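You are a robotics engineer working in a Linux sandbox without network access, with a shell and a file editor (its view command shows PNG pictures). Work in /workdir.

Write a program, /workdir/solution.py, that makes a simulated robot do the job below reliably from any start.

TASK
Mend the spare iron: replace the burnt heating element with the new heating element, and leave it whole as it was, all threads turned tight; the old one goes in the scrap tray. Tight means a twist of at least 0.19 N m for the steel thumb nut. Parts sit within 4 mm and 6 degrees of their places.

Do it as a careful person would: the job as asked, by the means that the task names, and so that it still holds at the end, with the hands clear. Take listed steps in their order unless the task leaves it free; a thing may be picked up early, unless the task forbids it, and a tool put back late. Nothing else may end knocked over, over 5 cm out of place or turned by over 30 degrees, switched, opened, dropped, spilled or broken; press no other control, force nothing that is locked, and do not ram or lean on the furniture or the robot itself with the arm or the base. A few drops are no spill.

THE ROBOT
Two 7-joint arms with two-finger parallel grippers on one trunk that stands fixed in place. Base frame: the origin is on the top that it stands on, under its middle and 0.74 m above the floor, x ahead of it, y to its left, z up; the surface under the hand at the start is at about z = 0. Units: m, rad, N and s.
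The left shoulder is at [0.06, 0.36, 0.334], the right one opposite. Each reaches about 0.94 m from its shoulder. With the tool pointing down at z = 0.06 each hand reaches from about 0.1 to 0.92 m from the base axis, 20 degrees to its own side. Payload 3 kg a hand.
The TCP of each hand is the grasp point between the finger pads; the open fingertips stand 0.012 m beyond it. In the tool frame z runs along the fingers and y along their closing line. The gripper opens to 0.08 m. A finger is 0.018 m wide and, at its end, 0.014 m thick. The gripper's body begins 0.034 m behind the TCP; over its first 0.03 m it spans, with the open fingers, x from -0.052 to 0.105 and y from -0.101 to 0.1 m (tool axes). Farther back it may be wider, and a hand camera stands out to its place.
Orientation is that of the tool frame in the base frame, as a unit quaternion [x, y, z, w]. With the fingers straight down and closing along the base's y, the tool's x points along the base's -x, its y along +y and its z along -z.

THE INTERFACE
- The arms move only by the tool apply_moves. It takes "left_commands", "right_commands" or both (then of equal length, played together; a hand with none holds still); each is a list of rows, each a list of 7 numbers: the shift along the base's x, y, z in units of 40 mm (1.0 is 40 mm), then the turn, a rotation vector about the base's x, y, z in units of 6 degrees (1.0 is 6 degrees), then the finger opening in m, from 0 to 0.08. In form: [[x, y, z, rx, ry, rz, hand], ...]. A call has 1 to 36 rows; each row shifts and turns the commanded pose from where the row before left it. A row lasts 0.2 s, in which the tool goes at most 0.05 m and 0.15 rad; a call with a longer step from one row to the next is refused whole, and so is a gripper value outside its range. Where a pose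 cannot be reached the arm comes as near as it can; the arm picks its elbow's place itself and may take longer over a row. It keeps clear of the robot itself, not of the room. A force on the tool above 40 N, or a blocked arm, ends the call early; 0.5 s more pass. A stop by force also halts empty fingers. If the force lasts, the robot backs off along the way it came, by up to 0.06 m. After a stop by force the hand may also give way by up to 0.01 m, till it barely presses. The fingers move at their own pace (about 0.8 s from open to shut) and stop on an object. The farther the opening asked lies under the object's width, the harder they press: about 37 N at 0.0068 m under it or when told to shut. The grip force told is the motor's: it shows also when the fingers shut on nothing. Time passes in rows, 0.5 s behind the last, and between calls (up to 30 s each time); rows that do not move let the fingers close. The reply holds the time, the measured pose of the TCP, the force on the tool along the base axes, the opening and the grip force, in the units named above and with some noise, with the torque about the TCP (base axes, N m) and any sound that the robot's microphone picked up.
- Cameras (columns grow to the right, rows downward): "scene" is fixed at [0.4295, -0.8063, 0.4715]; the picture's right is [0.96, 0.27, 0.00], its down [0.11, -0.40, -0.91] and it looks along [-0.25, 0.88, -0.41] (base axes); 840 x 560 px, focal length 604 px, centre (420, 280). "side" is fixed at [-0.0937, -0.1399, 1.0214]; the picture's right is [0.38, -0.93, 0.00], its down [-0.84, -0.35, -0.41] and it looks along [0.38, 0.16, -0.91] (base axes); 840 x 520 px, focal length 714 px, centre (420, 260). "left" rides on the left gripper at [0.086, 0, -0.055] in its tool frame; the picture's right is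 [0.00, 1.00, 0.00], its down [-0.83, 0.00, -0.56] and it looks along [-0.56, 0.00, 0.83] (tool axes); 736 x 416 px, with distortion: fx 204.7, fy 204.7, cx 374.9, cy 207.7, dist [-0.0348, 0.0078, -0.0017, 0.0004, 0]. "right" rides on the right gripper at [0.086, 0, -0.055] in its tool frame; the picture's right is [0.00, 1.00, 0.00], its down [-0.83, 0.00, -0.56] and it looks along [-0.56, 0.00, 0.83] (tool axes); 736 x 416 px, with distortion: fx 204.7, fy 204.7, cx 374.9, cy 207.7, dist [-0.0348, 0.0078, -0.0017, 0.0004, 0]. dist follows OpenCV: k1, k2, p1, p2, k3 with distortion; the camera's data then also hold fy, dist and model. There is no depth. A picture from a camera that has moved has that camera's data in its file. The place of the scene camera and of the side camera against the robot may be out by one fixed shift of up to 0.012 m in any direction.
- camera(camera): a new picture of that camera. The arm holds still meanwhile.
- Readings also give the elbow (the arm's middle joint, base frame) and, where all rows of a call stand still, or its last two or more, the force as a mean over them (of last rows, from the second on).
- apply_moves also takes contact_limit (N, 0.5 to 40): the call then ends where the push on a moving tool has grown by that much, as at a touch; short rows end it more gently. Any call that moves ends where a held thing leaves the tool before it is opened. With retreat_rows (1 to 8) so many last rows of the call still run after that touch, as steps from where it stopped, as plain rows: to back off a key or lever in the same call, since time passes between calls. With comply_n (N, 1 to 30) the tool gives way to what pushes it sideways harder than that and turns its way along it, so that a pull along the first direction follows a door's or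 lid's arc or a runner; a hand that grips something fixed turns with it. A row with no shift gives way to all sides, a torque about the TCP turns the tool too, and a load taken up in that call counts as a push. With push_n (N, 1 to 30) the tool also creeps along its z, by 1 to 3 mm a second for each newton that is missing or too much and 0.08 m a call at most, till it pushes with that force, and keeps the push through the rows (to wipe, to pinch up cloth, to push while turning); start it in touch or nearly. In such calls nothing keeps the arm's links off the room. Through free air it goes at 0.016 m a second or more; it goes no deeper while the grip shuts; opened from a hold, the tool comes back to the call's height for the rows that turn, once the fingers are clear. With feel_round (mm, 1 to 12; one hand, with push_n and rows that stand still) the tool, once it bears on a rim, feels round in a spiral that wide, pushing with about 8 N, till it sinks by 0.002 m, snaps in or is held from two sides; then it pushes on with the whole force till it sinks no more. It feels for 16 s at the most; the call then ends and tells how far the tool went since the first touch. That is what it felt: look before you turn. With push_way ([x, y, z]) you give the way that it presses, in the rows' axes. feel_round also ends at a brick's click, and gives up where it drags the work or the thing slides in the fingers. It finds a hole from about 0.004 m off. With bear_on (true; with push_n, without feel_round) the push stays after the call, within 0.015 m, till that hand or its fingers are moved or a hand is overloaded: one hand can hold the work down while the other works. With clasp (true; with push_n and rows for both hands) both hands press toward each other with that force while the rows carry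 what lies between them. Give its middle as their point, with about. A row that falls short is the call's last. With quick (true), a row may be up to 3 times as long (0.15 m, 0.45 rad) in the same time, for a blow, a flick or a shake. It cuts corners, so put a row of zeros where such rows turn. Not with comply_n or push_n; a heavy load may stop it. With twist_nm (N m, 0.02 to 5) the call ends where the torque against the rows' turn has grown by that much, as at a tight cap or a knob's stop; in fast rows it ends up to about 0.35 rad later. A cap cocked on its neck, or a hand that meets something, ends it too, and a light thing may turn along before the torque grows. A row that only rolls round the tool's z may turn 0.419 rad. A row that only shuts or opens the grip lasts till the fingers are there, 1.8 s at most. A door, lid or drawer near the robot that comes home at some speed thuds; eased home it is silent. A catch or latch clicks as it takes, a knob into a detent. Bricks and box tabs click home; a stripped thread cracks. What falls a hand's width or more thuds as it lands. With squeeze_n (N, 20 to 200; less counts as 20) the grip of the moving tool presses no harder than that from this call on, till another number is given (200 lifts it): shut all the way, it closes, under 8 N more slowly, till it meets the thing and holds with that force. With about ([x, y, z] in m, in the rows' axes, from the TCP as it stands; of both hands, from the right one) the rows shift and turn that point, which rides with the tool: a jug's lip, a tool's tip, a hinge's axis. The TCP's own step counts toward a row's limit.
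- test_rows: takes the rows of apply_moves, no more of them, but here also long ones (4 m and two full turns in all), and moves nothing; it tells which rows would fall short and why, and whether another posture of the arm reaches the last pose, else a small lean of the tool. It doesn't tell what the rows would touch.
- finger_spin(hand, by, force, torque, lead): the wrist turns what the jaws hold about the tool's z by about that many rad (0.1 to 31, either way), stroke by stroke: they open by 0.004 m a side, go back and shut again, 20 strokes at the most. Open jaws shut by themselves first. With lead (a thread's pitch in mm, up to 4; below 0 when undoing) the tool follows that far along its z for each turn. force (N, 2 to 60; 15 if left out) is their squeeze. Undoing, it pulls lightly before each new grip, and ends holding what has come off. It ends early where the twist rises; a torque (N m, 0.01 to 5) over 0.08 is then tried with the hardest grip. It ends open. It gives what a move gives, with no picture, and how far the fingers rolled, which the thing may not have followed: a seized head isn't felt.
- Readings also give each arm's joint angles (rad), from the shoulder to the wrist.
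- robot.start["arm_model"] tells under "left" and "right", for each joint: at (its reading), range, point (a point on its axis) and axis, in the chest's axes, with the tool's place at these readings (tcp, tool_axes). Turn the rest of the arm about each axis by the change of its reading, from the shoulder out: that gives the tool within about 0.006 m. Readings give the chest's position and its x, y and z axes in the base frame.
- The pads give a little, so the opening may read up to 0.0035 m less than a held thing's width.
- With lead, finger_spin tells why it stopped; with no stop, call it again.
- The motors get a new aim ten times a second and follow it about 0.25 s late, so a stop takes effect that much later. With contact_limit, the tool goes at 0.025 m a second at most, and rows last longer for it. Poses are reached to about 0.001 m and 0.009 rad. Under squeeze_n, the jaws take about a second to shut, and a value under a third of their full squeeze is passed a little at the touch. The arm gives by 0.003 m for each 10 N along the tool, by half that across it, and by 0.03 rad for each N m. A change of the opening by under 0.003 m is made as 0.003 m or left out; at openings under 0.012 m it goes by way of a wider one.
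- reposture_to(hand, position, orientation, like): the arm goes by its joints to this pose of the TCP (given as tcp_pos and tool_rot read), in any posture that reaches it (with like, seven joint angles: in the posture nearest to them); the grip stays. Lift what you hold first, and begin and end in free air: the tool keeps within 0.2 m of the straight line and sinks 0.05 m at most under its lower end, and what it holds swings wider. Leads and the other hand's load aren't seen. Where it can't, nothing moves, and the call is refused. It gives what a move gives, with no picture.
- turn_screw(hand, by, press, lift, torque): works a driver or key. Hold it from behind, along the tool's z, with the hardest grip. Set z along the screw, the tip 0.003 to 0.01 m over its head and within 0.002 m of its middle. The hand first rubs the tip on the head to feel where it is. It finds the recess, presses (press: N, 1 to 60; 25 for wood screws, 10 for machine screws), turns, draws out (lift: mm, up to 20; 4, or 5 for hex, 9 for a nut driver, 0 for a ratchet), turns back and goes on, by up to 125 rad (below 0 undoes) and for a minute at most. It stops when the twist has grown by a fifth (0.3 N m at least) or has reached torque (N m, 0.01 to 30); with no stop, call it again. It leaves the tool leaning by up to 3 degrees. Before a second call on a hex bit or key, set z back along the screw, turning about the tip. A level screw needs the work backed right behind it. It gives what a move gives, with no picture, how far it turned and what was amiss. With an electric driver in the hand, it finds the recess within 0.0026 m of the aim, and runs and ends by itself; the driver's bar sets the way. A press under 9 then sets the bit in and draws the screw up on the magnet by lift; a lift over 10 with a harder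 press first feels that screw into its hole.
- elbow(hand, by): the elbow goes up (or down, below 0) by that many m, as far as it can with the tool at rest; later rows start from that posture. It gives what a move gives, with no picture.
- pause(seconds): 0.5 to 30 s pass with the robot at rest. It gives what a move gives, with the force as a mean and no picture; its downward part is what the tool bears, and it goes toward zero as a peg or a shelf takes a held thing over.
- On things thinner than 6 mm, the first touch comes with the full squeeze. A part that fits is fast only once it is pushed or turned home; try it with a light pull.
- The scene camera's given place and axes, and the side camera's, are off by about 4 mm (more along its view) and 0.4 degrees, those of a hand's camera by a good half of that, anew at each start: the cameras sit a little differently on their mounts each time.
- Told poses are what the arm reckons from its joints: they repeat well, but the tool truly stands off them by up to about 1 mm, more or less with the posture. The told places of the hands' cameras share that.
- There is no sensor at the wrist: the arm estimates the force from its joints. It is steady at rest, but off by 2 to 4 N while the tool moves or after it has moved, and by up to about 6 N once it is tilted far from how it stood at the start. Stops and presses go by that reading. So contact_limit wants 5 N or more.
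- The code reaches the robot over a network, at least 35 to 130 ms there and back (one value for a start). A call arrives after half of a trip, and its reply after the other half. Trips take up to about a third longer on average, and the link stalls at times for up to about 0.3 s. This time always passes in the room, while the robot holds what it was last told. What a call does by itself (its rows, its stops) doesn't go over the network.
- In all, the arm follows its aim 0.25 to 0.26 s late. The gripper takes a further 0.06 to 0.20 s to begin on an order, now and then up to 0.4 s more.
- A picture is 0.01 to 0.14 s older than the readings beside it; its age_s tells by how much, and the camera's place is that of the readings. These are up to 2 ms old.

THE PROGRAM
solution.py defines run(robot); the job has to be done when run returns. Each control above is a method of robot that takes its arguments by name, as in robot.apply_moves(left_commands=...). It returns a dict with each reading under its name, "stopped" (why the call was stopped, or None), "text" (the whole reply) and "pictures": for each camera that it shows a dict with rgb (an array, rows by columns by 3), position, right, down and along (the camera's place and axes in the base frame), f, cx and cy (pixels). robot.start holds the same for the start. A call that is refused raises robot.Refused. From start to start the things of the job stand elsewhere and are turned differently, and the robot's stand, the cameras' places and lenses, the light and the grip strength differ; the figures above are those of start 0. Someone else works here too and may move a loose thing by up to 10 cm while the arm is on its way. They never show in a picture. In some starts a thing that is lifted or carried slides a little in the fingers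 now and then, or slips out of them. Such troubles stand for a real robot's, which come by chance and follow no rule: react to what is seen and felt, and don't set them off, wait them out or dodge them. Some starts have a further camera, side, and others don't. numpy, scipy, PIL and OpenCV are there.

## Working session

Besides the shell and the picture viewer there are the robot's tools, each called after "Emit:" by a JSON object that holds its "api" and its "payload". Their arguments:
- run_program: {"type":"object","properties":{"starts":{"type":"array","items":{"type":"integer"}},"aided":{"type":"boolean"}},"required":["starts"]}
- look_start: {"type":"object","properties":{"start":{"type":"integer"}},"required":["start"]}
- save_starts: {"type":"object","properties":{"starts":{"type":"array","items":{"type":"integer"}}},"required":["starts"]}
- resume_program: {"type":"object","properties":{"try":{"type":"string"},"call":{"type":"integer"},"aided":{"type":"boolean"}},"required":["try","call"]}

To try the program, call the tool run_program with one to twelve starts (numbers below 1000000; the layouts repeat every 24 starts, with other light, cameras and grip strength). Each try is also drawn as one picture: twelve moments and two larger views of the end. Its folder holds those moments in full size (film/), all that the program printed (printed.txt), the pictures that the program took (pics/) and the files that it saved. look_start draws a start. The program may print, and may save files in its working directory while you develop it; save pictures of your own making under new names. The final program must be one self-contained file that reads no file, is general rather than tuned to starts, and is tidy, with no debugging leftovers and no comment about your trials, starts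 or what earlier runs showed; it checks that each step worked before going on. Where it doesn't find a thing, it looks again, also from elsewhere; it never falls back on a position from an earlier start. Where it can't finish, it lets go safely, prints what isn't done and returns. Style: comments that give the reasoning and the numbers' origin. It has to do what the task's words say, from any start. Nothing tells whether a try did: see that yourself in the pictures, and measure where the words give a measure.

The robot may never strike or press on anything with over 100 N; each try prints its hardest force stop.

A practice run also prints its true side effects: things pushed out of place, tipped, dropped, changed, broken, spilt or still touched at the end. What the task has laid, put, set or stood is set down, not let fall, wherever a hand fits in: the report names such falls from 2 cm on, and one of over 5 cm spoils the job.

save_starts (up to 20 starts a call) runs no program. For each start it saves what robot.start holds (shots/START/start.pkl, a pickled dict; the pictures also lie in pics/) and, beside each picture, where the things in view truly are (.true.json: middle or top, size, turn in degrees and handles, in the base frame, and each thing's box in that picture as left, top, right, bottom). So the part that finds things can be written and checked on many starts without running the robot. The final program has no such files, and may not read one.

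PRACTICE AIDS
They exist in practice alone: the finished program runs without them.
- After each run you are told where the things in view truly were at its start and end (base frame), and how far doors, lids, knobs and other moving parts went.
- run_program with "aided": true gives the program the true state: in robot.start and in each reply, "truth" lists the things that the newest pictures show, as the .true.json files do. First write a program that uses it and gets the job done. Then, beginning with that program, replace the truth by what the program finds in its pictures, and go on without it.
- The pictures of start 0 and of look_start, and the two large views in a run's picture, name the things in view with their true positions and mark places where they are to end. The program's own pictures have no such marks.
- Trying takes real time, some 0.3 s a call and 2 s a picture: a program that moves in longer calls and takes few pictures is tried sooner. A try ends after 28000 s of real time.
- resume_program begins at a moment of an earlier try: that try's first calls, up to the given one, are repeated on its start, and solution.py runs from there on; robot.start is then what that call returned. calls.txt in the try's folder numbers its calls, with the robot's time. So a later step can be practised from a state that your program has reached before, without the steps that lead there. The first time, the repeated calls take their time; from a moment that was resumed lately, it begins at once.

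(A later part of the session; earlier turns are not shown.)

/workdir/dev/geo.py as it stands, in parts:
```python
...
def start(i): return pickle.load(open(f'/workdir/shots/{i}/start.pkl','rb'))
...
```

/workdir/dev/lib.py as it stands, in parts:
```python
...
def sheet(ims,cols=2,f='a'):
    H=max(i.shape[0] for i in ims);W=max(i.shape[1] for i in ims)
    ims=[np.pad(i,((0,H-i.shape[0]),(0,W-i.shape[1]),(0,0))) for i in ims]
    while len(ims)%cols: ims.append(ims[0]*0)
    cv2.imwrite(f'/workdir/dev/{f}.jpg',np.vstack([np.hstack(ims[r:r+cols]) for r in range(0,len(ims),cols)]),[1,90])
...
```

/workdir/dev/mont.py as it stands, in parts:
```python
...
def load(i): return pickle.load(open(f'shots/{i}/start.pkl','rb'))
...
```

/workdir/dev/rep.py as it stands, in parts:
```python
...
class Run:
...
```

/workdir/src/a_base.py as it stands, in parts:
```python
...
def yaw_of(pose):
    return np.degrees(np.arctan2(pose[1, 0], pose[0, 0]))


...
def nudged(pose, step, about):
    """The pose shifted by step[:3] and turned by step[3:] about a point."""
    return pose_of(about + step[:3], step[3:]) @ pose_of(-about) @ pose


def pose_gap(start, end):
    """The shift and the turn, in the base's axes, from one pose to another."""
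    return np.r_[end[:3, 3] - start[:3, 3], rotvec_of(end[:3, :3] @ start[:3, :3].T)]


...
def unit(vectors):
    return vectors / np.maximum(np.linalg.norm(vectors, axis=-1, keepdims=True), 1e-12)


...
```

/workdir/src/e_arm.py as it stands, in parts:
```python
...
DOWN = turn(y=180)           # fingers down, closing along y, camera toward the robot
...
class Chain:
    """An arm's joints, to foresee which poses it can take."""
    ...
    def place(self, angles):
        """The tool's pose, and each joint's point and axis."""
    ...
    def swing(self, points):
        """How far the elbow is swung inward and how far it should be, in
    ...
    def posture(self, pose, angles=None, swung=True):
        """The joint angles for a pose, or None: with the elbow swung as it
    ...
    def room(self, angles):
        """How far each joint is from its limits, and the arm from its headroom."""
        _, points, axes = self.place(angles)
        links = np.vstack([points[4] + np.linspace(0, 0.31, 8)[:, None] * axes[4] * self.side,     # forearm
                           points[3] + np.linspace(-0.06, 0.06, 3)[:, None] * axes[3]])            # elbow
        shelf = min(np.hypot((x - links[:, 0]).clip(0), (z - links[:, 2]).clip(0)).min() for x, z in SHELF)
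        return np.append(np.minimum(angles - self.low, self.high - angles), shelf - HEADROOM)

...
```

```bash
cd /workdir/dev && cat > t18.py <<'E'
from rep import *
np.set_printoptions(precision=2,suppress=True,linewidth=200)
def dump(name,a,b,h='left'):
    r=Run(name);c=Chain(r.start['arm_model'][h],np.array(r.start['chest position']))
    for i in range(a-1,min(b,len(r.log))):
        nm,k,rep=r.log[i]
        if nm=='camera':continue
        q=np.array(r.reads[i][h+'_joint angles']);T,p,ax=c.place(q);s=c.swing(p)
        print(i+1,nm[:6],len(k.get(h+'_commands',[])),q,'tcp',T[:3,3],'yaw %.0f'%yaw_of(T@DOWN),'elb',p[3],'wr',p[4],'swing %.0f/%.0f'%s[:2],'head %.0f'%(c.room(q)[7]*1000+85))
    return r
if __name__=='__main__':
  for n,a,b in ((1,34,37),(9,34,37),(10,30,40),(0,30,39),(7,30,54)):
    print(n);dump(f'023_start{n}',a,b)
E
python3 t18.py
```

```text
1
35 finger 0 [-0.41 -0.69  1.66  2.53  1.03  0.85  1.66] tcp [ 0.23 -0.04  0.15] yaw 69 elb [-0.1   0.2   0.57] wr [ 0.16 -0.    0.35] swing 39/25 head 293
36 finger 0 [-0.35 -0.61  1.62  2.58  0.96  0.78  1.72] tcp [ 0.23 -0.03  0.15] yaw 70 elb [-0.09  0.22  0.59] wr [0.15 0.01 0.35] swing 35/25 head 276
37 finger 0 [-0.21 -0.34  1.49  2.65  0.62  0.61  1.98] tcp [ 0.22 -0.03  0.15] yaw 71 elb [-0.02  0.26  0.63] wr [0.15 0.04 0.36] swing 20/25 head 198
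9
35 finger 0 [-0.41 -0.69  1.66  2.53  1.02  0.84  1.68] tcp [ 0.23 -0.04  0.14] yaw 71 elb [-0.1   0.2   0.57] wr [ 0.16 -0.    0.35] swing 39/25 head 293
36 finger 0 [-0.35 -0.28  1.63  2.62  0.56  0.56  1.71] tcp [ 0.21 -0.04  0.14] yaw 53 elb [0.   0.25 0.64] wr [0.15 0.03 0.35] swing 16/25 head 178
37 finger 0 [-0.06 -0.1   1.28  2.67  0.22  0.51  1.98] tcp [ 0.22 -0.03  0.15] yaw 55 elb [0.06 0.28 0.65] wr [0.17 0.05 0.36] swing 6/25 head 124
10
31 apply_ 3 [-0.31 -0.45  1.53  2.56  0.7   0.73  0.66] tcp [ 0.24 -0.04  0.17] yaw 0 elb [-0.04  0.24  0.62] wr [0.17 0.01 0.38] swing 26/25 head 225
32 apply_ 9 [-0.48 -0.42  1.72  2.56  0.74  0.66  0.63] tcp [ 0.24 -0.04  0.14] yaw 0 elb [-0.03  0.22  0.62] wr [0.17 0.01 0.35] swing 24/25 head 211
34 apply_ 3 [-0.48 -0.43  1.73  2.56  0.74  0.65  0.64] tcp [ 0.24 -0.04  0.14] yaw 0 elb [-0.03  0.22  0.62] wr [0.16 0.01 0.35] swing 24/25 head 213
35 finger 0 [-0.42 -0.68  1.67  2.52  1.01  0.85  1.7 ] tcp [ 0.23 -0.04  0.14] yaw 71 elb [-0.09  0.2   0.57] wr [ 0.16 -0.    0.35] swing 39/25 head 291
36 finger 0 [-0.4  -0.68  1.64  2.53  1.01  0.84  1.71] tcp [ 0.23 -0.04  0.15] yaw 72 elb [-0.09  0.21  0.58] wr [0.16 0.   0.35] swing 39/25 head 291
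37 finger 0 [-0.29 -0.49  1.54  2.61  0.81  0.72  1.86] tcp [ 0.23 -0.02  0.15] yaw 73 elb [-0.06  0.24  0.61] wr [0.15 0.03 0.36] swing 28/25 head 241
38 apply_ 4 [-0.29 -0.49  1.54  2.61  0.81  0.72  1.86] tcp [ 0.23 -0.02  0.15] yaw 73 elb [-0.06  0.24  0.61] wr [0.15 0.03 0.36] swing 28/25 head 241
39 apply_ 7 [-0.1  -0.58  1.3   2.59  0.76  0.89  1.88] tcp [ 0.23 -0.02  0.2 ] yaw 73 elb [-0.09  0.27  0.61] wr [0.16 0.03 0.41] swing 33/25 head 260
0
31 apply_ 3 [-0.05 -0.42  1.25  2.7   0.65  0.68  0.64] tcp [0.24 0.01 0.17] yaw 0 elb [-0.04  0.28  0.63] wr [0.16 0.06 0.38] swing 23/25 head 220
32 apply_ 8 [-0.2  -0.3   1.42  2.72  0.6   0.55  0.68] tcp [0.23 0.01 0.14] yaw -0 elb [-0.01  0.26  0.64] wr [0.17 0.06 0.35] swing 17/25 head 184
34 finger 0 [-0.19 -0.31  1.4   2.72  0.62  0.56  2.08] tcp [0.23 0.01 0.14] yaw 81 elb [-0.01  0.26  0.64] wr [0.17 0.06 0.35] swing 18/25 head 185
35 finger 0 [-0.15 -0.32  1.38  2.73  0.64  0.56  2.08] tcp [0.23 0.01 0.14] yaw 81 elb [-0.01  0.27  0.64] wr [0.17 0.07 0.35] swing 18/25 head 188
36 finger 0 [-0.15 -0.4   1.38  2.72  0.75  0.62  2.  ] tcp [0.23 0.01 0.15] yaw 82 elb [-0.03  0.26  0.63] wr [0.16 0.06 0.36] swing 23/25 head 215
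37 apply_ 4 [-0.15 -0.4   1.38  2.72  0.75  0.62  2.  ] tcp [0.23 0.01 0.15] yaw 82 elb [-0.03  0.26  0.63] wr [0.16 0.06 0.36] swing 22/25 head 214
38 apply_ 5 [-0.06 -0.54  1.26  2.7   0.8   0.78  1.97] tcp [0.23 0.01 0.18] yaw 82 elb [-0.08  0.27  0.62] wr [0.16 0.06 0.39] swing 30/25 head 258
7
30 apply_ 8 [-0.74 -0.39  2.    2.42  0.62  0.65  0.76] tcp [ 0.23 -0.09  0.14] yaw -0 elb [-0.    0.2   0.61] wr [ 0.17 -0.03  0.35] swing 20/25 head 188
32 apply_ 3 [-0.73 -0.39  1.99  2.42  0.61  0.65  0.77] tcp [ 0.23 -0.09  0.14] yaw 0 elb [-0.    0.2   0.61] wr [ 0.17 -0.03  0.35] swing 20/25 head 188
33 finger 0 [-0.55 -0.72  1.78  2.37  0.99  0.89  1.77] tcp [ 0.24 -0.09  0.14] yaw 71 elb [-0.09  0.18  0.56] wr [ 0.16 -0.05  0.35] swing 40/25 head 290
34 finger 0 [-0.53 -0.76  1.75  2.37  1.03  0.92  1.58] tcp [ 0.24 -0.09  0.15] yaw 62 elb [-0.1   0.17  0.55] wr [ 0.16 -0.05  0.35] swing 43/25 head 303
35 finger 0 [-0.52 -0.77  1.75  2.37  1.02  0.92  1.41] tcp [ 0.23 -0.09  0.15] yaw 51 elb [-0.1   0.18  0.55] wr [ 0.16 -0.05  0.35] swing 43/25 head 306
36 finger 0 [-0.57 -0.56  1.81  2.4   0.82  0.78  1.36] tcp [ 0.23 -0.09  0.15] yaw 42 elb [-0.05  0.19  0.59] wr [ 0.16 -0.04  0.36] swing 31/25 head 245
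37 apply_ 4 [-0.57 -0.56  1.81  2.4   0.82  0.78  1.36] tcp [ 0.23 -0.09  0.15] yaw 42 elb [-0.05  0.19  0.59] wr [ 0.16 -0.04  0.36] swing 31/25 head 245
38 apply_ 5 [-0.46 -0.55  1.68  2.4   0.76  0.84  1.4 ] tcp [ 0.23 -0.09  0.18] yaw 42 elb [-0.06  0.21  0.6 ] wr [ 0.16 -0.04  0.39] swing 31/25 head 246
40 apply_ 18 [ 0.26 -0.34  0.91  2.75  0.45  0.67 -0.79] tcp [0.23 0.02 0.18] yaw -90 elb [-0.01  0.31  0.65] wr [0.17 0.08 0.39] swing 15/25 head 188
41 elbow 0 [ 0.04 -0.47  1.15  2.73  0.67  0.74 -0.96] tcp [0.23 0.02 0.18] yaw -90 elb [-0.06  0.29  0.63] wr [0.16 0.07 0.39] swing 25/25 head 238
42 apply_ 3 [-0.71 -0.24  1.95  2.74  0.62  0.39 -0.91] tcp [0.23 0.02 0.1 ] yaw -90 elb [0.03 0.23 0.63] wr [0.16 0.07 0.3 ] swing 13/25 head 151
43 apply_ 3 [-0.92 -0.35  2.21  2.7   0.91  0.36 -1.12] tcp [0.23 0.02 0.07] yaw -90 elb [0.02 0.2  0.61] wr [0.15 0.06 0.27] swing 16/25 head 169
45 apply_ 3 [-0.92 -0.35  2.22  2.7   0.91  0.35 -1.12] tcp [0.23 0.02 0.06] yaw -90 elb [0.02 0.2  0.61] wr [0.15 0.06 0.27] swing 16/25 head 171
46 apply_ 10 [-1.1  -0.48  2.43  2.62  1.15  0.34 -1.31] tcp [0.23 0.02 0.03] yaw -90 elb [0.02 0.16 0.59] wr [0.15 0.04 0.23] swing 18/25 head 186
47 apply_ 7 [-1.13 -0.52  2.48  2.6   1.23  0.33 -1.36] tcp [0.23 0.02 0.02] yaw -90 elb [0.02 0.15 0.58] wr [0.15 0.04 0.22] swing 19/25 head 193
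49 apply_ 4 [-1.13 -0.52  2.48  2.6   1.23  0.33 -1.36] tcp [0.23 0.02 0.02] yaw -90 elb [0.02 0.15 0.58] wr [0.15 0.04 0.22] swing 19/25 head 192
50 apply_ 4 [-0.97 -0.39  2.28  2.68  0.99  0.35 -1.18] tcp [0.23 0.02 0.05] yaw -90 elb [0.02 0.18 0.61] wr [0.15 0.05 0.26] swing 17/25 head 177
52 apply_ 4 [-0.97 -0.39  2.28  2.68  0.99  0.35 -1.18] tcp [0.23 0.02 0.05] yaw -90 elb [0.02 0.18 0.61] wr [0.15 0.05 0.26] swing 17/25 head 177
53 elbow 0 [-0.84 -0.46  2.17  2.66  1.1   0.42 -1.25] tcp [0.23 0.02 0.05] yaw -90 elb [-0.01  0.18  0.6 ] wr [0.15 0.05 0.26] swing 22/25 head 203
54 apply_ 17 [-1.07  0.31  2.09  2.76 -0.53  0.59 -0.09] tcp [0.23 0.02 0.16] yaw -90 elb [0.15 0.38 0.65] wr [0.22 0.11 0.37] swing -16/27 head 76
```

View /workdir/runs/023_start7/film.png

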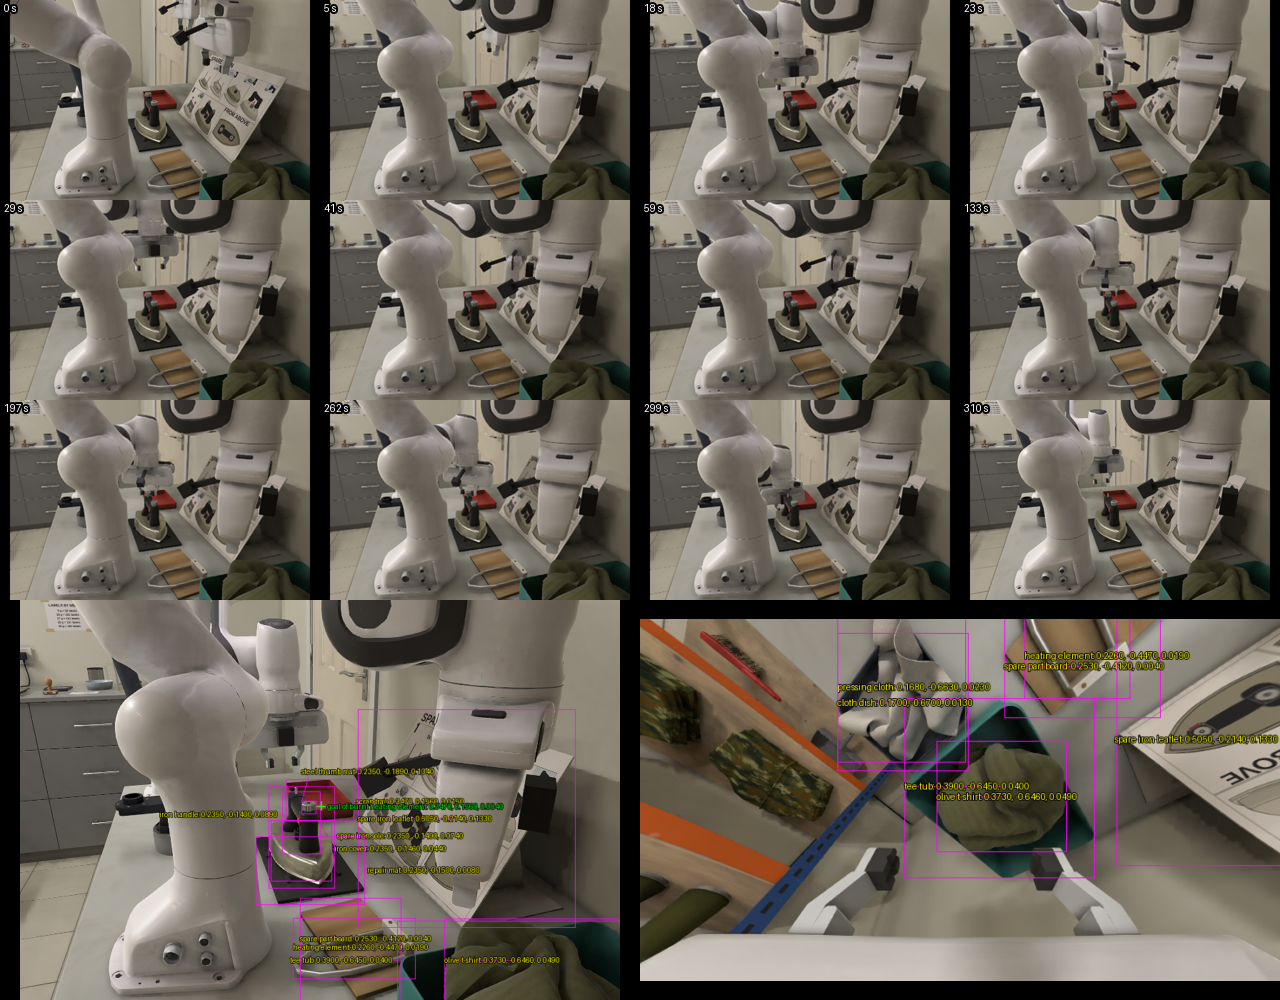

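```bash
cd /workdir/dev && cat > t19.py <<'E'
from rep import *
import os
np.set_printoptions(precision=2,suppress=True,linewidth=220)
D=[]
for d in sorted(glob.glob('/workdir/runs/02[0-3]_start*')):
    if not os.path.exists(d+'/log.pkl'):continue
    name=d.split('/')[-1];st,log,_=pickle.load(open(d+'/log.pkl','rb'));cur=dict(st)
    for i,(nm,k,rep) in enumerate(log):
        prev=cur;cur={**cur,**rep}
        if nm!='apply_moves' or 'push_n' in k:continue
        h='left' if 'left_commands' in k else 'right'
        c=Chain(st['arm_model'][h],np.array(st['chest position']));q0=np.array(prev[h+'_joint angles']);q1=np.array(cur[h+'_joint angles'])
        P=c.place(q0)[0];path=[]
        for r in k[h+'_commands']:
            r=np.array(r);P=nudged(P,np.r_[r[:3]*.04,np.radians(r[3:6]*6)],P[:3,3]);path.append(P)
        if rep['stopped']:
            E=c.place(q1)[0];n=int(np.argmin([np.linalg.norm(pose_gap(E,p)*[1,1,1,.1,.1,.1]) for p in path]));path=path[:n]+[E]
        if np.abs(q1-q0).max()<.05: continue
        D.append((name,i+1,h,c,q0,q1,path,rep['t']-prev['t'],rep['stopped']))
if __name__=='__main__':
  print(len(D))
  out=[]
  for name,i,h,c,q0,q1,path,dt,stp in D:
    q=q0
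    for p in path:
        q=c.posture(p,q,swung=False)
        if q is None:break
    if q is None: continue
    s0,sp,s1=(c.swing(c.place(a)[1])[0] for a in(q0,q,q1))
    out.append((abs(sp-s1),f'{name} {i} {h[0]} n{len(path)} dt{dt:.1f} swing {s0:.0f}->{s1:.0f} pred {sp:.0f} q0 {q0} q1 {q1} {"STOP" if stp else ""}'))
  e=np.array([o[0] for o in out]);print(np.percentile(e,[50,75,90,95,99]))
  for o in sorted(out,reverse=True)[:22]:print(o[1])
E
python3 t19.py; python3 - <<'E'
import sys;sys.path.insert(0,'/workdir/dev')
import pickle,numpy as np
from rep import *
np.set_printoptions(precision=2,suppress=True,linewidth=220)
for n in (11,12):
    st,log,_=pickle.load(open(f'/workdir/runs/020_start{n}/log.pkl','rb'));c=Chain(st['arm_model']['left'],np.array(st['chest position']))
    cur=st
    for i,(nm,k,r) in enumerate(log):
        prev=cur;cur={**cur,**r}
        if nm=='finger_spin':
            q0,q=np.array(prev['left_joint angles']),np.array(r['left_joint angles']);print(n,i,q0,'%.0f'%c.swing(c.place(q0)[1])[0],q,'%.0f'%c.swing(c.place(q)[1])[0],r['left_tcp_pos'])
print(st['arm_model']['left']['range'])
E
```

```text
495
[ 0.31  0.69  1.62  3.88 40.17]
020_start11 37 l n14 dt4.1 swing 3->73 pred 3 q0 [ 0.52 -0.1   0.65  2.6   0.09  0.61  1.48] q1 [-0.48 -1.42  1.07  3.02  1.06  1.49 -0.2 ] 
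020_start12 157 l n15 dt6.1 swing 55->-8 pred 51 q0 [-0.34 -0.94  1.49  2.47  1.09  1.14  0.41] q1 [0.96 0.54 0.27 1.94 0.41 0.61 1.44] 
020_start12 19 l n13 dt3.5 swing 26->-25 pred 26 q0 [ 0.01 -0.48  1.13  2.48  0.55  0.95  0.76] q1 [ 0.46  0.55  0.92  1.8  -0.51  1.04  1.05] 
020_start0 19 l n13 dt3.9 swing 29->-20 pred 28 q0 [-0.03 -0.52  1.16  2.48  0.59  0.98  0.72] q1 [ 0.58  0.49  0.78  1.8  -0.4   1.02  0.98] 
020_start12 91 l n14 dt3.9 swing 48->64 pred 19 q0 [-0.25 -0.83  1.38  2.49  0.94  1.11  2.05] q1 [-0.78 -1.2   1.12  2.88  1.05  1.32 -0.13] 
023_start7 54 l n4 dt2.9 swing 22->-16 pred 24 q0 [-0.84 -0.46  2.17  2.66  1.1   0.42 -1.25] q1 [-1.07  0.31  2.09  2.76 -0.53  0.59 -0.09] STOP
020_start12 37 l n14 dt4.6 swing -27->-47 pred -70 q0 [-0.88  0.49  1.9   2.69 -0.71  0.75  2.01] q1 [-1.94  0.96  2.09  3.02 -0.98  1.03 -0.43] 
020_start12 168 l n14 dt4.1 swing -38->-15 pred -37 q0 [ 0.36  0.91  0.89  1.9  -0.48  0.61  2.01] q1 [-0.58  0.25  1.59  2.48  0.13  0.82  1.09] 
020_start12 80 l n14 dt4.0 swing 59->56 pred 73 q0 [-0.68 -1.08  1.22  2.82  1.09  1.21  0.75] q1 [-0.3  -0.96  1.44  2.49  1.08  1.17  1.97] 
020_start12 50 l n14 dt4.1 swing -62->-58 pred -42 q0 [-2.05  1.09  1.32  2.77 -1.61  1.06 -2.47] q1 [-2.01  1.17  2.15  2.93 -0.92  1.31 -1.23] 
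020_start12 38 l n14 dt3.4 swing -47->-59 pred -73 q0 [-1.94  0.96  2.09  3.02 -0.98  1.03 -0.43] q1 [-2.26  1.05  1.73  2.83 -1.24  1.14 -2.62] 
020_start0 23 l n14 dt1.2 swing -34->-37 pred -50 q0 [ 0.34  0.67  1.1   1.78 -0.67  1.11  1.14] q1 [ 0.22  0.67  1.2   1.87 -0.71  1.11  0.81] 
023_start7 27 l n14 dt3.8 swing 40->17 pred 28 q0 [-1.33 -0.91  2.21  1.33  0.73  1.26  0.32] q1 [-0.48 -0.3   1.7   2.42  0.45  0.73  0.89] 
020_start12 39 l n5 dt1.9 swing -59->-63 pred -56 q0 [-2.26  1.05  1.73  2.83 -1.24  1.14 -2.62] q1 [-2.07  1.1   1.36  2.77 -1.57  1.07 -2.5 ] 
020_start12 92 l n12 dt3.0 swing 64->40 pred 46 q0 [-0.78 -1.2   1.12  2.88  1.05  1.32 -0.13] q1 [-1.63 -0.72  1.82  2.49  1.1   0.8  -0.67] 
020_start11 54 l n4 dt1.5 swing 48->43 pred 48 q0 [-0.5  -0.82  1.59  2.19  0.93  1.15 -0.96] q1 [-0.58 -0.76  1.75  2.22  0.93  1.   -0.96] 
022_start11 15 r n8 dt0.8 swing 4->4 pred 9 q0 [-0.25 -0.39  0.18  3.   -0.21 -0.56  0.2 ] q1 [-0.2  -0.39  0.17  3.01 -0.07 -0.57  0.11] 
020_start11 38 l n14 dt3.4 swing 73->44 pred 50 q0 [-0.48 -1.42  1.07  3.02  1.06  1.49 -0.2 ] q1 [-1.74 -0.81  1.82  2.39  1.11  0.9  -0.72] 
023_start1 39 l n7 dt2.0 swing 19->31 pred 26 q0 [-0.21 -0.34  1.49  2.65  0.62  0.61  1.98] q1 [-0.04 -0.55  1.28  2.61  0.73  0.85  1.9 ] 
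023_start5 38 l n5 dt1.6 swing 27->31 pred 27 q0 [-0.83 -0.49  1.85  2.41  0.75  0.72  1.95] q1 [-0.69 -0.55  1.68  2.4   0.77  0.83  1.93] 
023_start14 40 l n5 dt1.6 swing 26->31 pred 27 q0 [-0.63 -0.47  1.75  2.48  0.74  0.71  1.96] q1 [-0.49 -0.54  1.58  2.47  0.77  0.83  1.94] 
020_start12 218 l n14 dt3.4 swing -76->-81 pred -85 q0 [-1.27  1.32  1.75  2.63 -1.3   1.43 -0.55] q1 [-1.48  1.4   1.6   2.44 -1.44  1.46 -2.18] 
11 30 [-0.42  0.96  1.51  2.5  -1.22  1.06  1.97] -55 [-0.01  0.08  1.14  2.61 -0.14  0.49  1.63] -4 [0.2344, -0.0416, 0.1431]
11 31 [-0.01  0.08  1.14  2.61 -0.14  0.49  1.63] -4 [ 0.38  0.03  0.78  2.61 -0.07  0.51  1.59] -1 [0.2344, -0.0416, 0.1458]
11 32 [ 0.38  0.03  0.78  2.61 -0.07  0.51  1.59] -1 [ 0.51  0.    0.66  2.61 -0.02  0.52  1.56] -0 [0.2333, -0.0413, 0.1527]
11 59 [-0.68 -0.74  1.9   2.23  0.95  0.9  -0.97] 39 [-0.85 -0.51  2.09  2.25  0.67  0.75 -1.14] 25 [0.2354, -0.1395, 0.1428]
11 60 [-0.85 -0.51  2.09  2.25  0.67  0.75 -1.14] 25 [-1.64 -0.26  2.88  2.29  0.09  0.63 -2.17] 4 [0.2351, -0.1394, 0.1444]
11 61 [-1.64 -0.26  2.88  2.29  0.09  0.63 -2.17] 4 [-0.82 -0.52  2.06  2.25  0.66  0.77  1.8 ] 26 [0.2356, -0.1387, 0.1473]
11 62 [-0.82 -0.52  2.06  2.25  0.66  0.77  1.8 ] 26 [-0.68 -0.69  1.89  2.22  0.87  0.9   1.67] 37 [0.2351, -0.1393, 0.152]
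12 29 [-0.62  0.83  1.58  2.65 -1.15  0.94  0.33] -47 [-0.85  0.21  1.87  2.73 -0.42  0.51  1.77] -12 [0.2349, 0.0079, 0.1431]
12 30 [-0.85  0.21  1.87  2.73 -0.42  0.51  1.77] -12 [-0.9   0.21  1.93  2.74 -0.4   0.5   1.77] -11 [0.2346, 0.0077, 0.1451]
12 31 [-0.9   0.21  1.93  2.74 -0.4   0.5   1.77] -11 [-0.93  0.24  1.96  2.73 -0.44  0.54  1.82] -13 [0.2345, 0.0077, 0.1515]
12 59 [-1.23 -0.19  2.45  2.45  0.23  0.56  1.04] 7 [-0.57 -0.64  1.81  2.39  0.93  0.83  1.8 ] 36 [0.2351, -0.09, 0.1432]
12 60 [-0.57 -0.64  1.81  2.39  0.93  0.83  1.8 ] 36 [-0.53 -0.74  1.76  2.38  1.02  0.89  1.75] 41 [0.235, -0.0901, 0.1447]
12 61 [-0.53 -0.74  1.76  2.38  1.02  0.89  1.75] 41 [-0.5  -0.77  1.73  2.38  1.02  0.93  1.75] 44 [0.2337, -0.0905, 0.1521]
[[-2.86234, 2.86234], [-1.72788, 1.72788], [-2.86234, 2.86234], [0.10472, 3.03687], [-2.86234, 2.86234], [-0.57596, 3.12414], [-3.64774, 2.07694]]
```

```bash
cd /workdir/dev && cat > t20.py <<'E'
from t19 import *
for i in range(12):
    s=start(i);print(i,{k:np.round(v['position'],2).tolist() for k,v in s['pictures'].items() if k in('side','scene')})
def mast(c,q):
    _,p,a=c.place(q)
    f=p[4]+np.linspace(0,.384,20)[:,None]*a[4]*c.side
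    u=p[1]+np.linspace(0,1,8)[:,None]*(p[3]-p[1])
    return np.linalg.norm(f[:,:2],axis=1).min(),np.linalg.norm(p[3,:2]),f[np.linalg.norm(f[:,:2],axis=1).argmin()]
rows=[]
for name,i,h,c,q0,q1,path,dt,stp in D:
    q=q0;m=[];qs=[]
    for p in path:
        q=c.posture(p,q,swung=False)
        if q is None:break
        m.append(mast(c,q));qs.append(q)
    if q is None: continue
    sp,s1=(c.swing(c.place(a)[1])[0] for a in(q,q1))
    k=int(np.argmin([x[0] for x in m]));qs=np.array(qs)
    rows.append((m[k][0],f'{name} {i} {h[0]} err {s1-sp:.0f} fore {m[k][0]:.3f} at {m[k][2]} elb {min(x[1] for x in m):.3f} lim {np.minimum(qs-c.low,c.high-qs).min(0)}',abs(s1-sp)))
rows.sort()
for r in rows[:16]:print(r[1])
print()
for r in rows[16:]:
    if r[2]>8:print(r[1])
c=D[0][3]
for q in ([-.41,-.69,1.66,2.53,1.03,.85,1.66],[-.55,-.72,1.78,2.37,.99,.89,1.77],[-.53,-.76,1.75,2.37,1.03,.92,1.58],[-0.5,-0.77,1.73,2.38,1.02,0.93,1.75]): print(mast(c,np.array(q)))
E
python3 t20.py
```

```text
0 {'scene': [0.43, -0.81, 0.47], 'side': [-0.09, -0.14, 1.02]}
1 {'scene': [-0.36, 0.53, 0.5], 'side': [-0.01, -0.69, 0.8]}
2 {'scene': [0.05, 0.85, 0.38], 'side': [0.08, -0.68, 0.76]}
3 {'scene': [0.53, 0.67, 0.53], 'side': [-0.13, 0.31, 0.92]}
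4 {'scene': [-0.09, 0.01, 0.88], 'side': [0.31, 0.71, 0.65]}
5 {'scene': [0.0, -0.88, 0.35], 'side': [0.19, 0.92, 0.88]}
6 {'scene': [0.03, 0.73, 0.55], 'side': [-0.01, -0.77, 1.06]}
7 {'scene': [0.03, -0.95, 0.43], 'side': [-0.61, 0.59, 0.8]}
8 {'scene': [0.43, -0.93, 0.46], 'side': [-0.03, -0.05, 1.1]}
9 {'scene': [0.46, 0.72, 0.52], 'side': [-0.07, -0.11, 0.99]}
10 {'scene': [0.24, 0.77, 0.55], 'side': [-0.07, -0.23, 1.01]}
11 {'scene': [-0.36, 0.55, 0.48], 'side': [-0.08, -0.02, 1.05]}
020_start12 157 l err -59 fore 0.004 at [-0.    0.    0.52] elb 0.088 lim [1.88 0.72 0.89 0.63 1.41 0.9  1.03]
020_start11 57 l err -4 fore 0.012 at [0.01 0.01 0.48] elb 0.171 lim [2.2  0.93 1.   0.82 1.86 0.69 2.65]
020_start11 54 l err -5 fore 0.013 at [0.01 0.   0.49] elb 0.190 lim [2.3  0.88 1.15 0.83 1.86 0.82 2.65]
020_start11 52 l err -2 fore 0.017 at [0.01 0.01 0.52] elb 0.205 lim [2.36 0.88 1.28 0.8  1.91 0.92 2.68]
023_start5 67 l err 0 fore 0.025 at [0.01 0.02 0.55] elb 0.113 lim [1.9  0.92 0.9  0.96 1.91 0.71 1.59]
020_start12 134 l err -0 fore 0.027 at [-0.    0.03  0.47] elb 0.122 lim [2.01 0.79 0.97 0.52 1.5  1.03 2.07]
020_start11 65 l err -0 fore 0.030 at [0.01 0.03 0.52] elb 0.176 lim [2.2  1.04 1.   0.81 2.01 0.66 0.38]
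021_start11 27 l err 1 fore 0.030 at [0.02 0.02 0.56] elb 0.096 lim [1.67 0.9  0.76 0.81 2.11 0.83 1.46]
023_start7 27 l err -11 fore 0.032 at [0.02 0.03 0.57] elb 0.093 lim [1.61 0.88 0.69 0.64 2.13 0.58 1.34]
023_start1 30 l err 1 fore 0.032 at [0.02 0.02 0.57] elb 0.106 lim [1.75 0.95 0.8  0.5  2.08 0.6  1.47]
020_start12 138 l err -0 fore 0.032 at [-0.    0.03  0.49] elb 0.127 lim [2.03 0.81 1.   0.49 1.53 1.04 1.93]
021_start11 29 l err 1 fore 0.033 at [0.02 0.03 0.57] elb 0.099 lim [1.69 0.91 0.8  0.55 2.12 0.8  1.63]
023_start9 30 l err 0 fore 0.033 at [0.02 0.02 0.57] elb 0.106 lim [1.75 0.95 0.8  0.5  2.08 0.6  1.47]
023_start1 27 l err 1 fore 0.034 at [0.02 0.02 0.57] elb 0.098 lim [1.66 0.91 0.74 0.81 2.13 0.82 1.43]
023_start14 68 l err 0 fore 0.034 at [0.02 0.03 0.54] elb 0.148 lim [2.06 1.01 0.96 0.87 1.97 0.68 0.39]
023_start9 27 l err 1 fore 0.034 at [0.03 0.02 0.57] elb 0.098 lim [1.66 0.91 0.74 0.81 2.13 0.81 1.43]

020_start12 80 l err -17 fore 0.035 at [0.02 0.03 0.43] elb 0.182 lim [2.25 0.48 1.44 0.22 1.61 0.99 0.19]
020_start0 19 l err -48 fore 0.053 at [0.04 0.03 0.59] elb 0.142 lim [1.82 1.14 0.7  0.62 2.31 0.68 1.35]
020_start12 19 l err -51 fore 0.058 at [0.05 0.03 0.6 ] elb 0.144 lim [1.79 1.16 0.66 0.62 2.34 0.65 1.27]
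020_start12 91 l err 45 fore 0.093 at [0.04 0.08 0.49] elb 0.288 lim [ 2.67  0.63  1.57 -0.07  1.93  0.6   0.13]
023_start7 54 l err -40 fore 0.118 at [0.05 0.11 0.53] elb 0.207 lim [2.17 1.28 0.88 0.29 1.93 0.18 2.52]
020_start11 37 l err 69 fore 0.179 at [0.15 0.09 0.5 ] elb 0.312 lim [ 2.22  0.8   2.22 -0.09  2.53  0.42  0.63]
020_start12 37 l err 23 fore 0.270 at [0.25 0.11 0.39] elb 0.478 lim [1.09 0.43 0.92 0.05 1.66 0.54 0.19]
020_start0 23 l err 14 fore 0.274 at [ 0.27 -0.04  0.45] elb 0.336 lim [2.57 0.88 1.27 0.84 1.92 0.85 1.07]
020_start12 168 l err 23 fore 0.304 at [ 0.3  -0.    0.38] elb 0.362 lim [2.29 0.86 1.31 0.56 2.4  0.39 0.07]
020_start12 38 l err 14 fore 0.438 at [0.27 0.34 0.39] elb 0.617 lim [0.62 0.42 0.8  0.02 1.51 0.83 1.07]
020_start12 50 l err -16 fore 0.446 at [0.27 0.36 0.44] elb 0.582 lim [0.54 0.56 0.53 0.07 1.36 0.83 0.99]
(np.float64(0.06815291919049293), np.float64(0.22423024877609402), array([0.03, 0.06, 0.47]))
(np.float64(0.039267760604329426), np.float64(0.1956816712444559), array([0.02, 0.03, 0.48]))
(np.float64(0.035445453713014996), np.float64(0.19917370958437075), array([0.02, 0.03, 0.48]))
(np.float64(0.03521799944895781), np.float64(0.20575061479066), array([0.01, 0.03, 0.48]))
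```

```bash
cd /workdir/dev && python3 - <<'E'
from lib import *
from PIL import Image
ims=[]
for i,cam in ((11,'scene'),(7,'side'),(0,'scene'),(2,'scene')):
    p=start(i)['pictures'][cam];im=p['rgb'][:,:,::-1].copy()
    def pr(P):
        d=np.array(P)-p['position'];return int(p['cx']+p['f']*d@p['right']/(d@p['along'])),int(p['cy']+p['f']*d@p['down']/(d@p['along']))
    for z in np.arange(0,.9,.1):
        cv2.circle(im,pr((0,0,z)),3,(0,0,255),-1);cv2.circle(im,pr((-.1,0,z)),3,(0,255,0),-1)
    ims.append(cv2.resize(im,None,fx=.7,fy=.7))
sheet(ims,2)
E
```

```text
(no output)
```

View /workdir/dev/a.jpg

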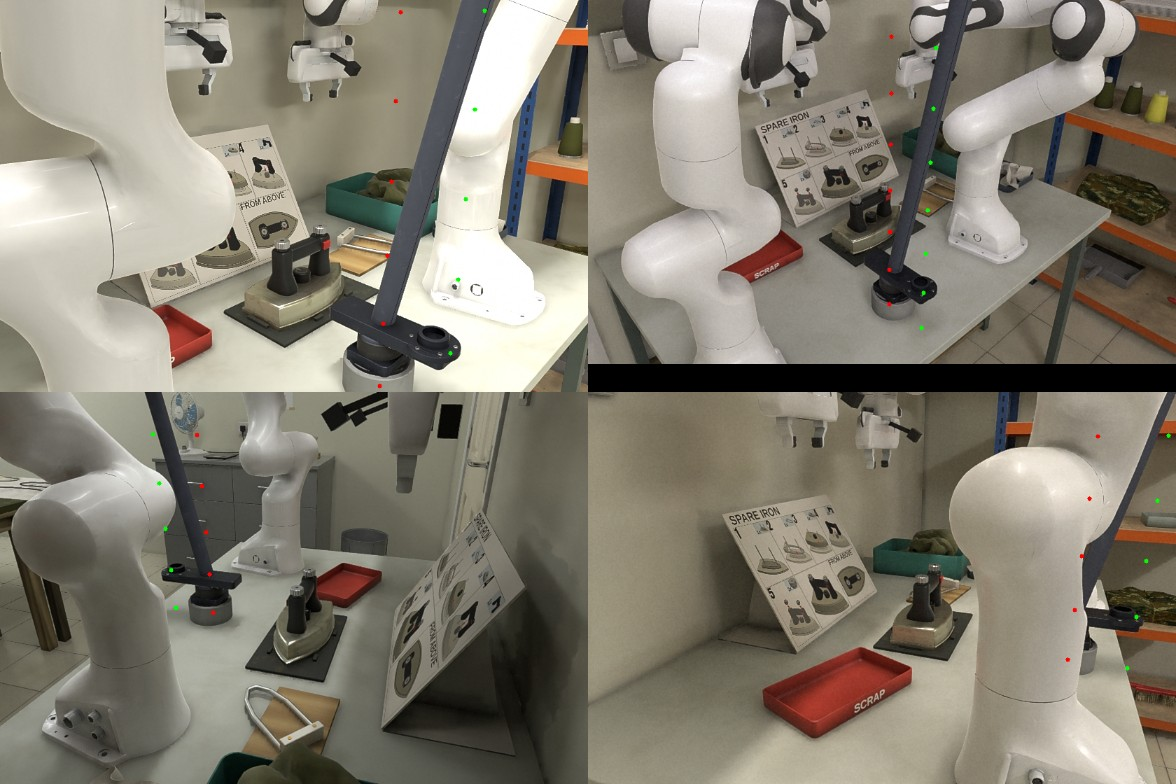

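```bash
cd /workdir/dev && cat > t20.py <<'E'
from t19 import *
A=np.array([0,0,.1]);U=unit(np.array([-.1,0,.45]))
def dm(P):
    d=P-A;return np.linalg.norm(d-np.outer(d@U,U),axis=1)
def mast(c,q):
    _,p,a=c.place(q)
    f=p[4]+np.linspace(0,.384,20)[:,None]*a[4]*c.side
    e=p[3]+np.linspace(-.06,.06,3)[:,None]*a[3]
    return dm(f).min(),dm(e).min(),dm(f).argmin()
if __name__=='__main__':
  rows=[]
  for name,i,h,c,q0,q1,path,dt,stp in D:
    if stp and name=='023_start7':
        st,log,_=pickle.load(open(f'/workdir/runs/{name}/log.pkl','rb'));P=c.place(q0)[0];path=[]
        for r in log[i-1][1][h+'_commands']:
            r=np.array(r);P=nudged(P,np.r_[r[:3]*.04,np.radians(r[3:6]*6)],P[:3,3]);path.append(P)
    q=q0;m=[];qs=[]
    for p in path:
        q=c.posture(p,q,swung=False)
        if q is None:break
        m.append(mast(c,q));qs.append(q)
    if q is None: continue
    sp,s1=(c.swing(c.place(a)[1])[0] for a in(q,q1))
    k=int(np.argmin([x[0] for x in m]));qs=np.array(qs)
    rows.append((m[k][0],f'{name} {i} {h[0]} err {s1-sp:.0f} fore {m[k][0]:.3f} at {m[k][2]} elb {min(x[1] for x in m):.3f} end {m[-1][0]:.3f} real {mast(c,q1)[0]:.3f} lim {np.minimum(qs-c.low,c.high-qs).min(0)}',abs(s1-sp)))
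  rows.sort()
  for r in rows[:20]:print(r[1])
  print()
  for r in rows[20:]:
    if r[2]>8:print(r[1])
  c=D[0][3]
  for q in ([-.41,-.69,1.66,2.53,1.03,.85,1.66],[-.55,-.72,1.78,2.37,.99,.89,1.77],[-.53,-.76,1.75,2.37,1.03,.92,1.58],[-0.5,-0.77,1.73,2.38,1.02,0.93,1.75]): print(mast(c,np.array(q)))
E
python3 t20.py
```

```text
020_start12 157 l err -59 fore 0.035 at 19 elb 0.069 end 0.035 real 0.305 lim [1.88 0.72 0.89 0.63 1.41 0.9  1.03]
020_start12 134 l err -0 fore 0.050 at 19 elb 0.095 end 0.050 real 0.053 lim [2.01 0.79 0.97 0.52 1.5  1.03 2.07]
020_start12 138 l err -0 fore 0.055 at 19 elb 0.099 end 0.103 real 0.103 lim [2.03 0.81 1.   0.49 1.53 1.04 1.93]
020_start12 80 l err -17 fore 0.058 at 11 elb 0.118 end 0.058 real 0.091 lim [2.25 0.48 1.44 0.22 1.61 0.99 0.19]
020_start11 38 l err -5 fore 0.060 at 19 elb 0.071 end 0.342 real 0.354 lim [1.14 0.38 1.07 0.05 1.69 0.73 2.38]
020_start12 131 l err 0 fore 0.061 at 19 elb 0.110 end 0.061 real 0.060 lim [2.11 0.84 1.11 0.5  1.6  1.07 2.02]
020_start11 54 l err -5 fore 0.061 at 15 elb 0.155 end 0.061 real 0.078 lim [2.3  0.88 1.15 0.83 1.86 0.82 2.65]
020_start11 57 l err -4 fore 0.063 at 16 elb 0.143 end 0.063 real 0.075 lim [2.2  0.93 1.   0.82 1.86 0.69 2.65]
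020_start12 85 l err -4 fore 0.069 at 13 elb 0.177 end 0.069 real 0.077 lim [2.4  0.83 1.12 0.53 1.63 0.7  0.13]
020_start12 109 l err -1 fore 0.071 at 17 elb 0.154 end 0.071 real 0.074 lim [2.21 0.97 0.88 0.53 1.64 0.48 2.65]
020_start11 52 l err -2 fore 0.072 at 14 elb 0.165 end 0.072 real 0.078 lim [2.36 0.88 1.28 0.8  1.91 0.92 2.68]
023_start7 54 l err -58 fore 0.073 at 16 elb 0.142 end 0.073 real 0.294 lim [2.17 0.96 0.88 0.29 1.93 0.18 1.54]
020_start12 82 l err -2 fore 0.076 at 12 elb 0.196 end 0.076 real 0.080 lim [2.48 0.78 1.27 0.53 1.68 0.83 0.12]
020_start12 154 l err -3 fore 0.076 at 12 elb 0.205 end 0.076 real 0.084 lim [2.52 0.73 1.36 0.54 1.73 0.71 1.69]
020_start12 84 l err -2 fore 0.076 at 13 elb 0.192 end 0.076 real 0.080 lim [2.46 0.81 1.24 0.53 1.68 0.78 0.14]
020_start12 129 l err -0 fore 0.078 at 19 elb 0.126 end 0.078 real 0.079 lim [2.14 0.85 1.28 0.49 1.69 0.99 1.96]
020_start12 112 l err -0 fore 0.081 at 17 elb 0.159 end 0.136 real 0.137 lim [2.23 1.01 0.92 0.5  1.69 0.48 2.51]
020_start12 79 l err 1 fore 0.083 at 19 elb 0.094 end 0.083 real 0.079 lim [1.12 0.66 1.   0.22 1.69 0.38 1.32]
020_start12 89 l err -1 fore 0.083 at 14 elb 0.183 end 0.115 real 0.116 lim [2.41 0.89 1.15 0.52 1.71 0.67 0.03]
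020_start12 64 l err -0 fore 0.085 at 14 elb 0.178 end 0.093 real 0.093 lim [2.38 0.96 1.17 0.66 1.86 0.7  0.3 ]

023_start7 27 l err -11 fore 0.113 at 19 elb 0.100 end 0.157 real 0.202 lim [1.61 0.88 0.69 0.64 2.13 0.58 1.34]
020_start12 91 l err 45 fore 0.135 at 11 elb 0.242 end 0.287 real 0.073 lim [ 2.67  0.63  1.57 -0.07  1.93  0.6   0.13]
020_start0 19 l err -48 fore 0.143 at 18 elb 0.136 end 0.143 real 0.331 lim [1.82 1.14 0.7  0.62 2.31 0.68 1.35]
020_start12 19 l err -51 fore 0.151 at 18 elb 0.140 end 0.151 real 0.344 lim [1.79 1.16 0.66 0.62 2.34 0.65 1.27]
020_start11 37 l err 69 fore 0.252 at 3 elb 0.307 end 0.381 real 0.107 lim [ 2.22  0.8   2.22 -0.09  2.53  0.42  0.63]
020_start12 37 l err 23 fore 0.322 at 0 elb 0.490 end 0.474 real 0.462 lim [1.09 0.43 0.92 0.05 1.66 0.54 0.19]
020_start0 23 l err 14 fore 0.342 at 0 elb 0.372 end 0.342 real 0.356 lim [2.57 0.88 1.27 0.84 1.92 0.85 1.07]
020_start12 168 l err 23 fore 0.356 at 0 elb 0.390 end 0.366 real 0.338 lim [2.29 0.86 1.31 0.56 2.4  0.39 0.07]
020_start12 38 l err 14 fore 0.475 at 0 elb 0.591 end 0.619 real 0.613 lim [0.62 0.42 0.8  0.02 1.51 0.83 1.07]
020_start12 50 l err -16 fore 0.490 at 0 elb 0.541 end 0.490 real 0.503 lim [0.54 0.56 0.53 0.07 1.36 0.83 0.99]
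(np.float64(0.1115970562811679), np.float64(0.19368231025888316), np.int64(14))
(np.float64(0.08888755828233999), np.float64(0.16702534993877233), np.int64(15))
(np.float64(0.08251706535743936), np.float64(0.16838221283363167), np.int64(15))
(np.float64(0.08144793550898533), np.float64(0.17431253975647923), np.int64(14))
```

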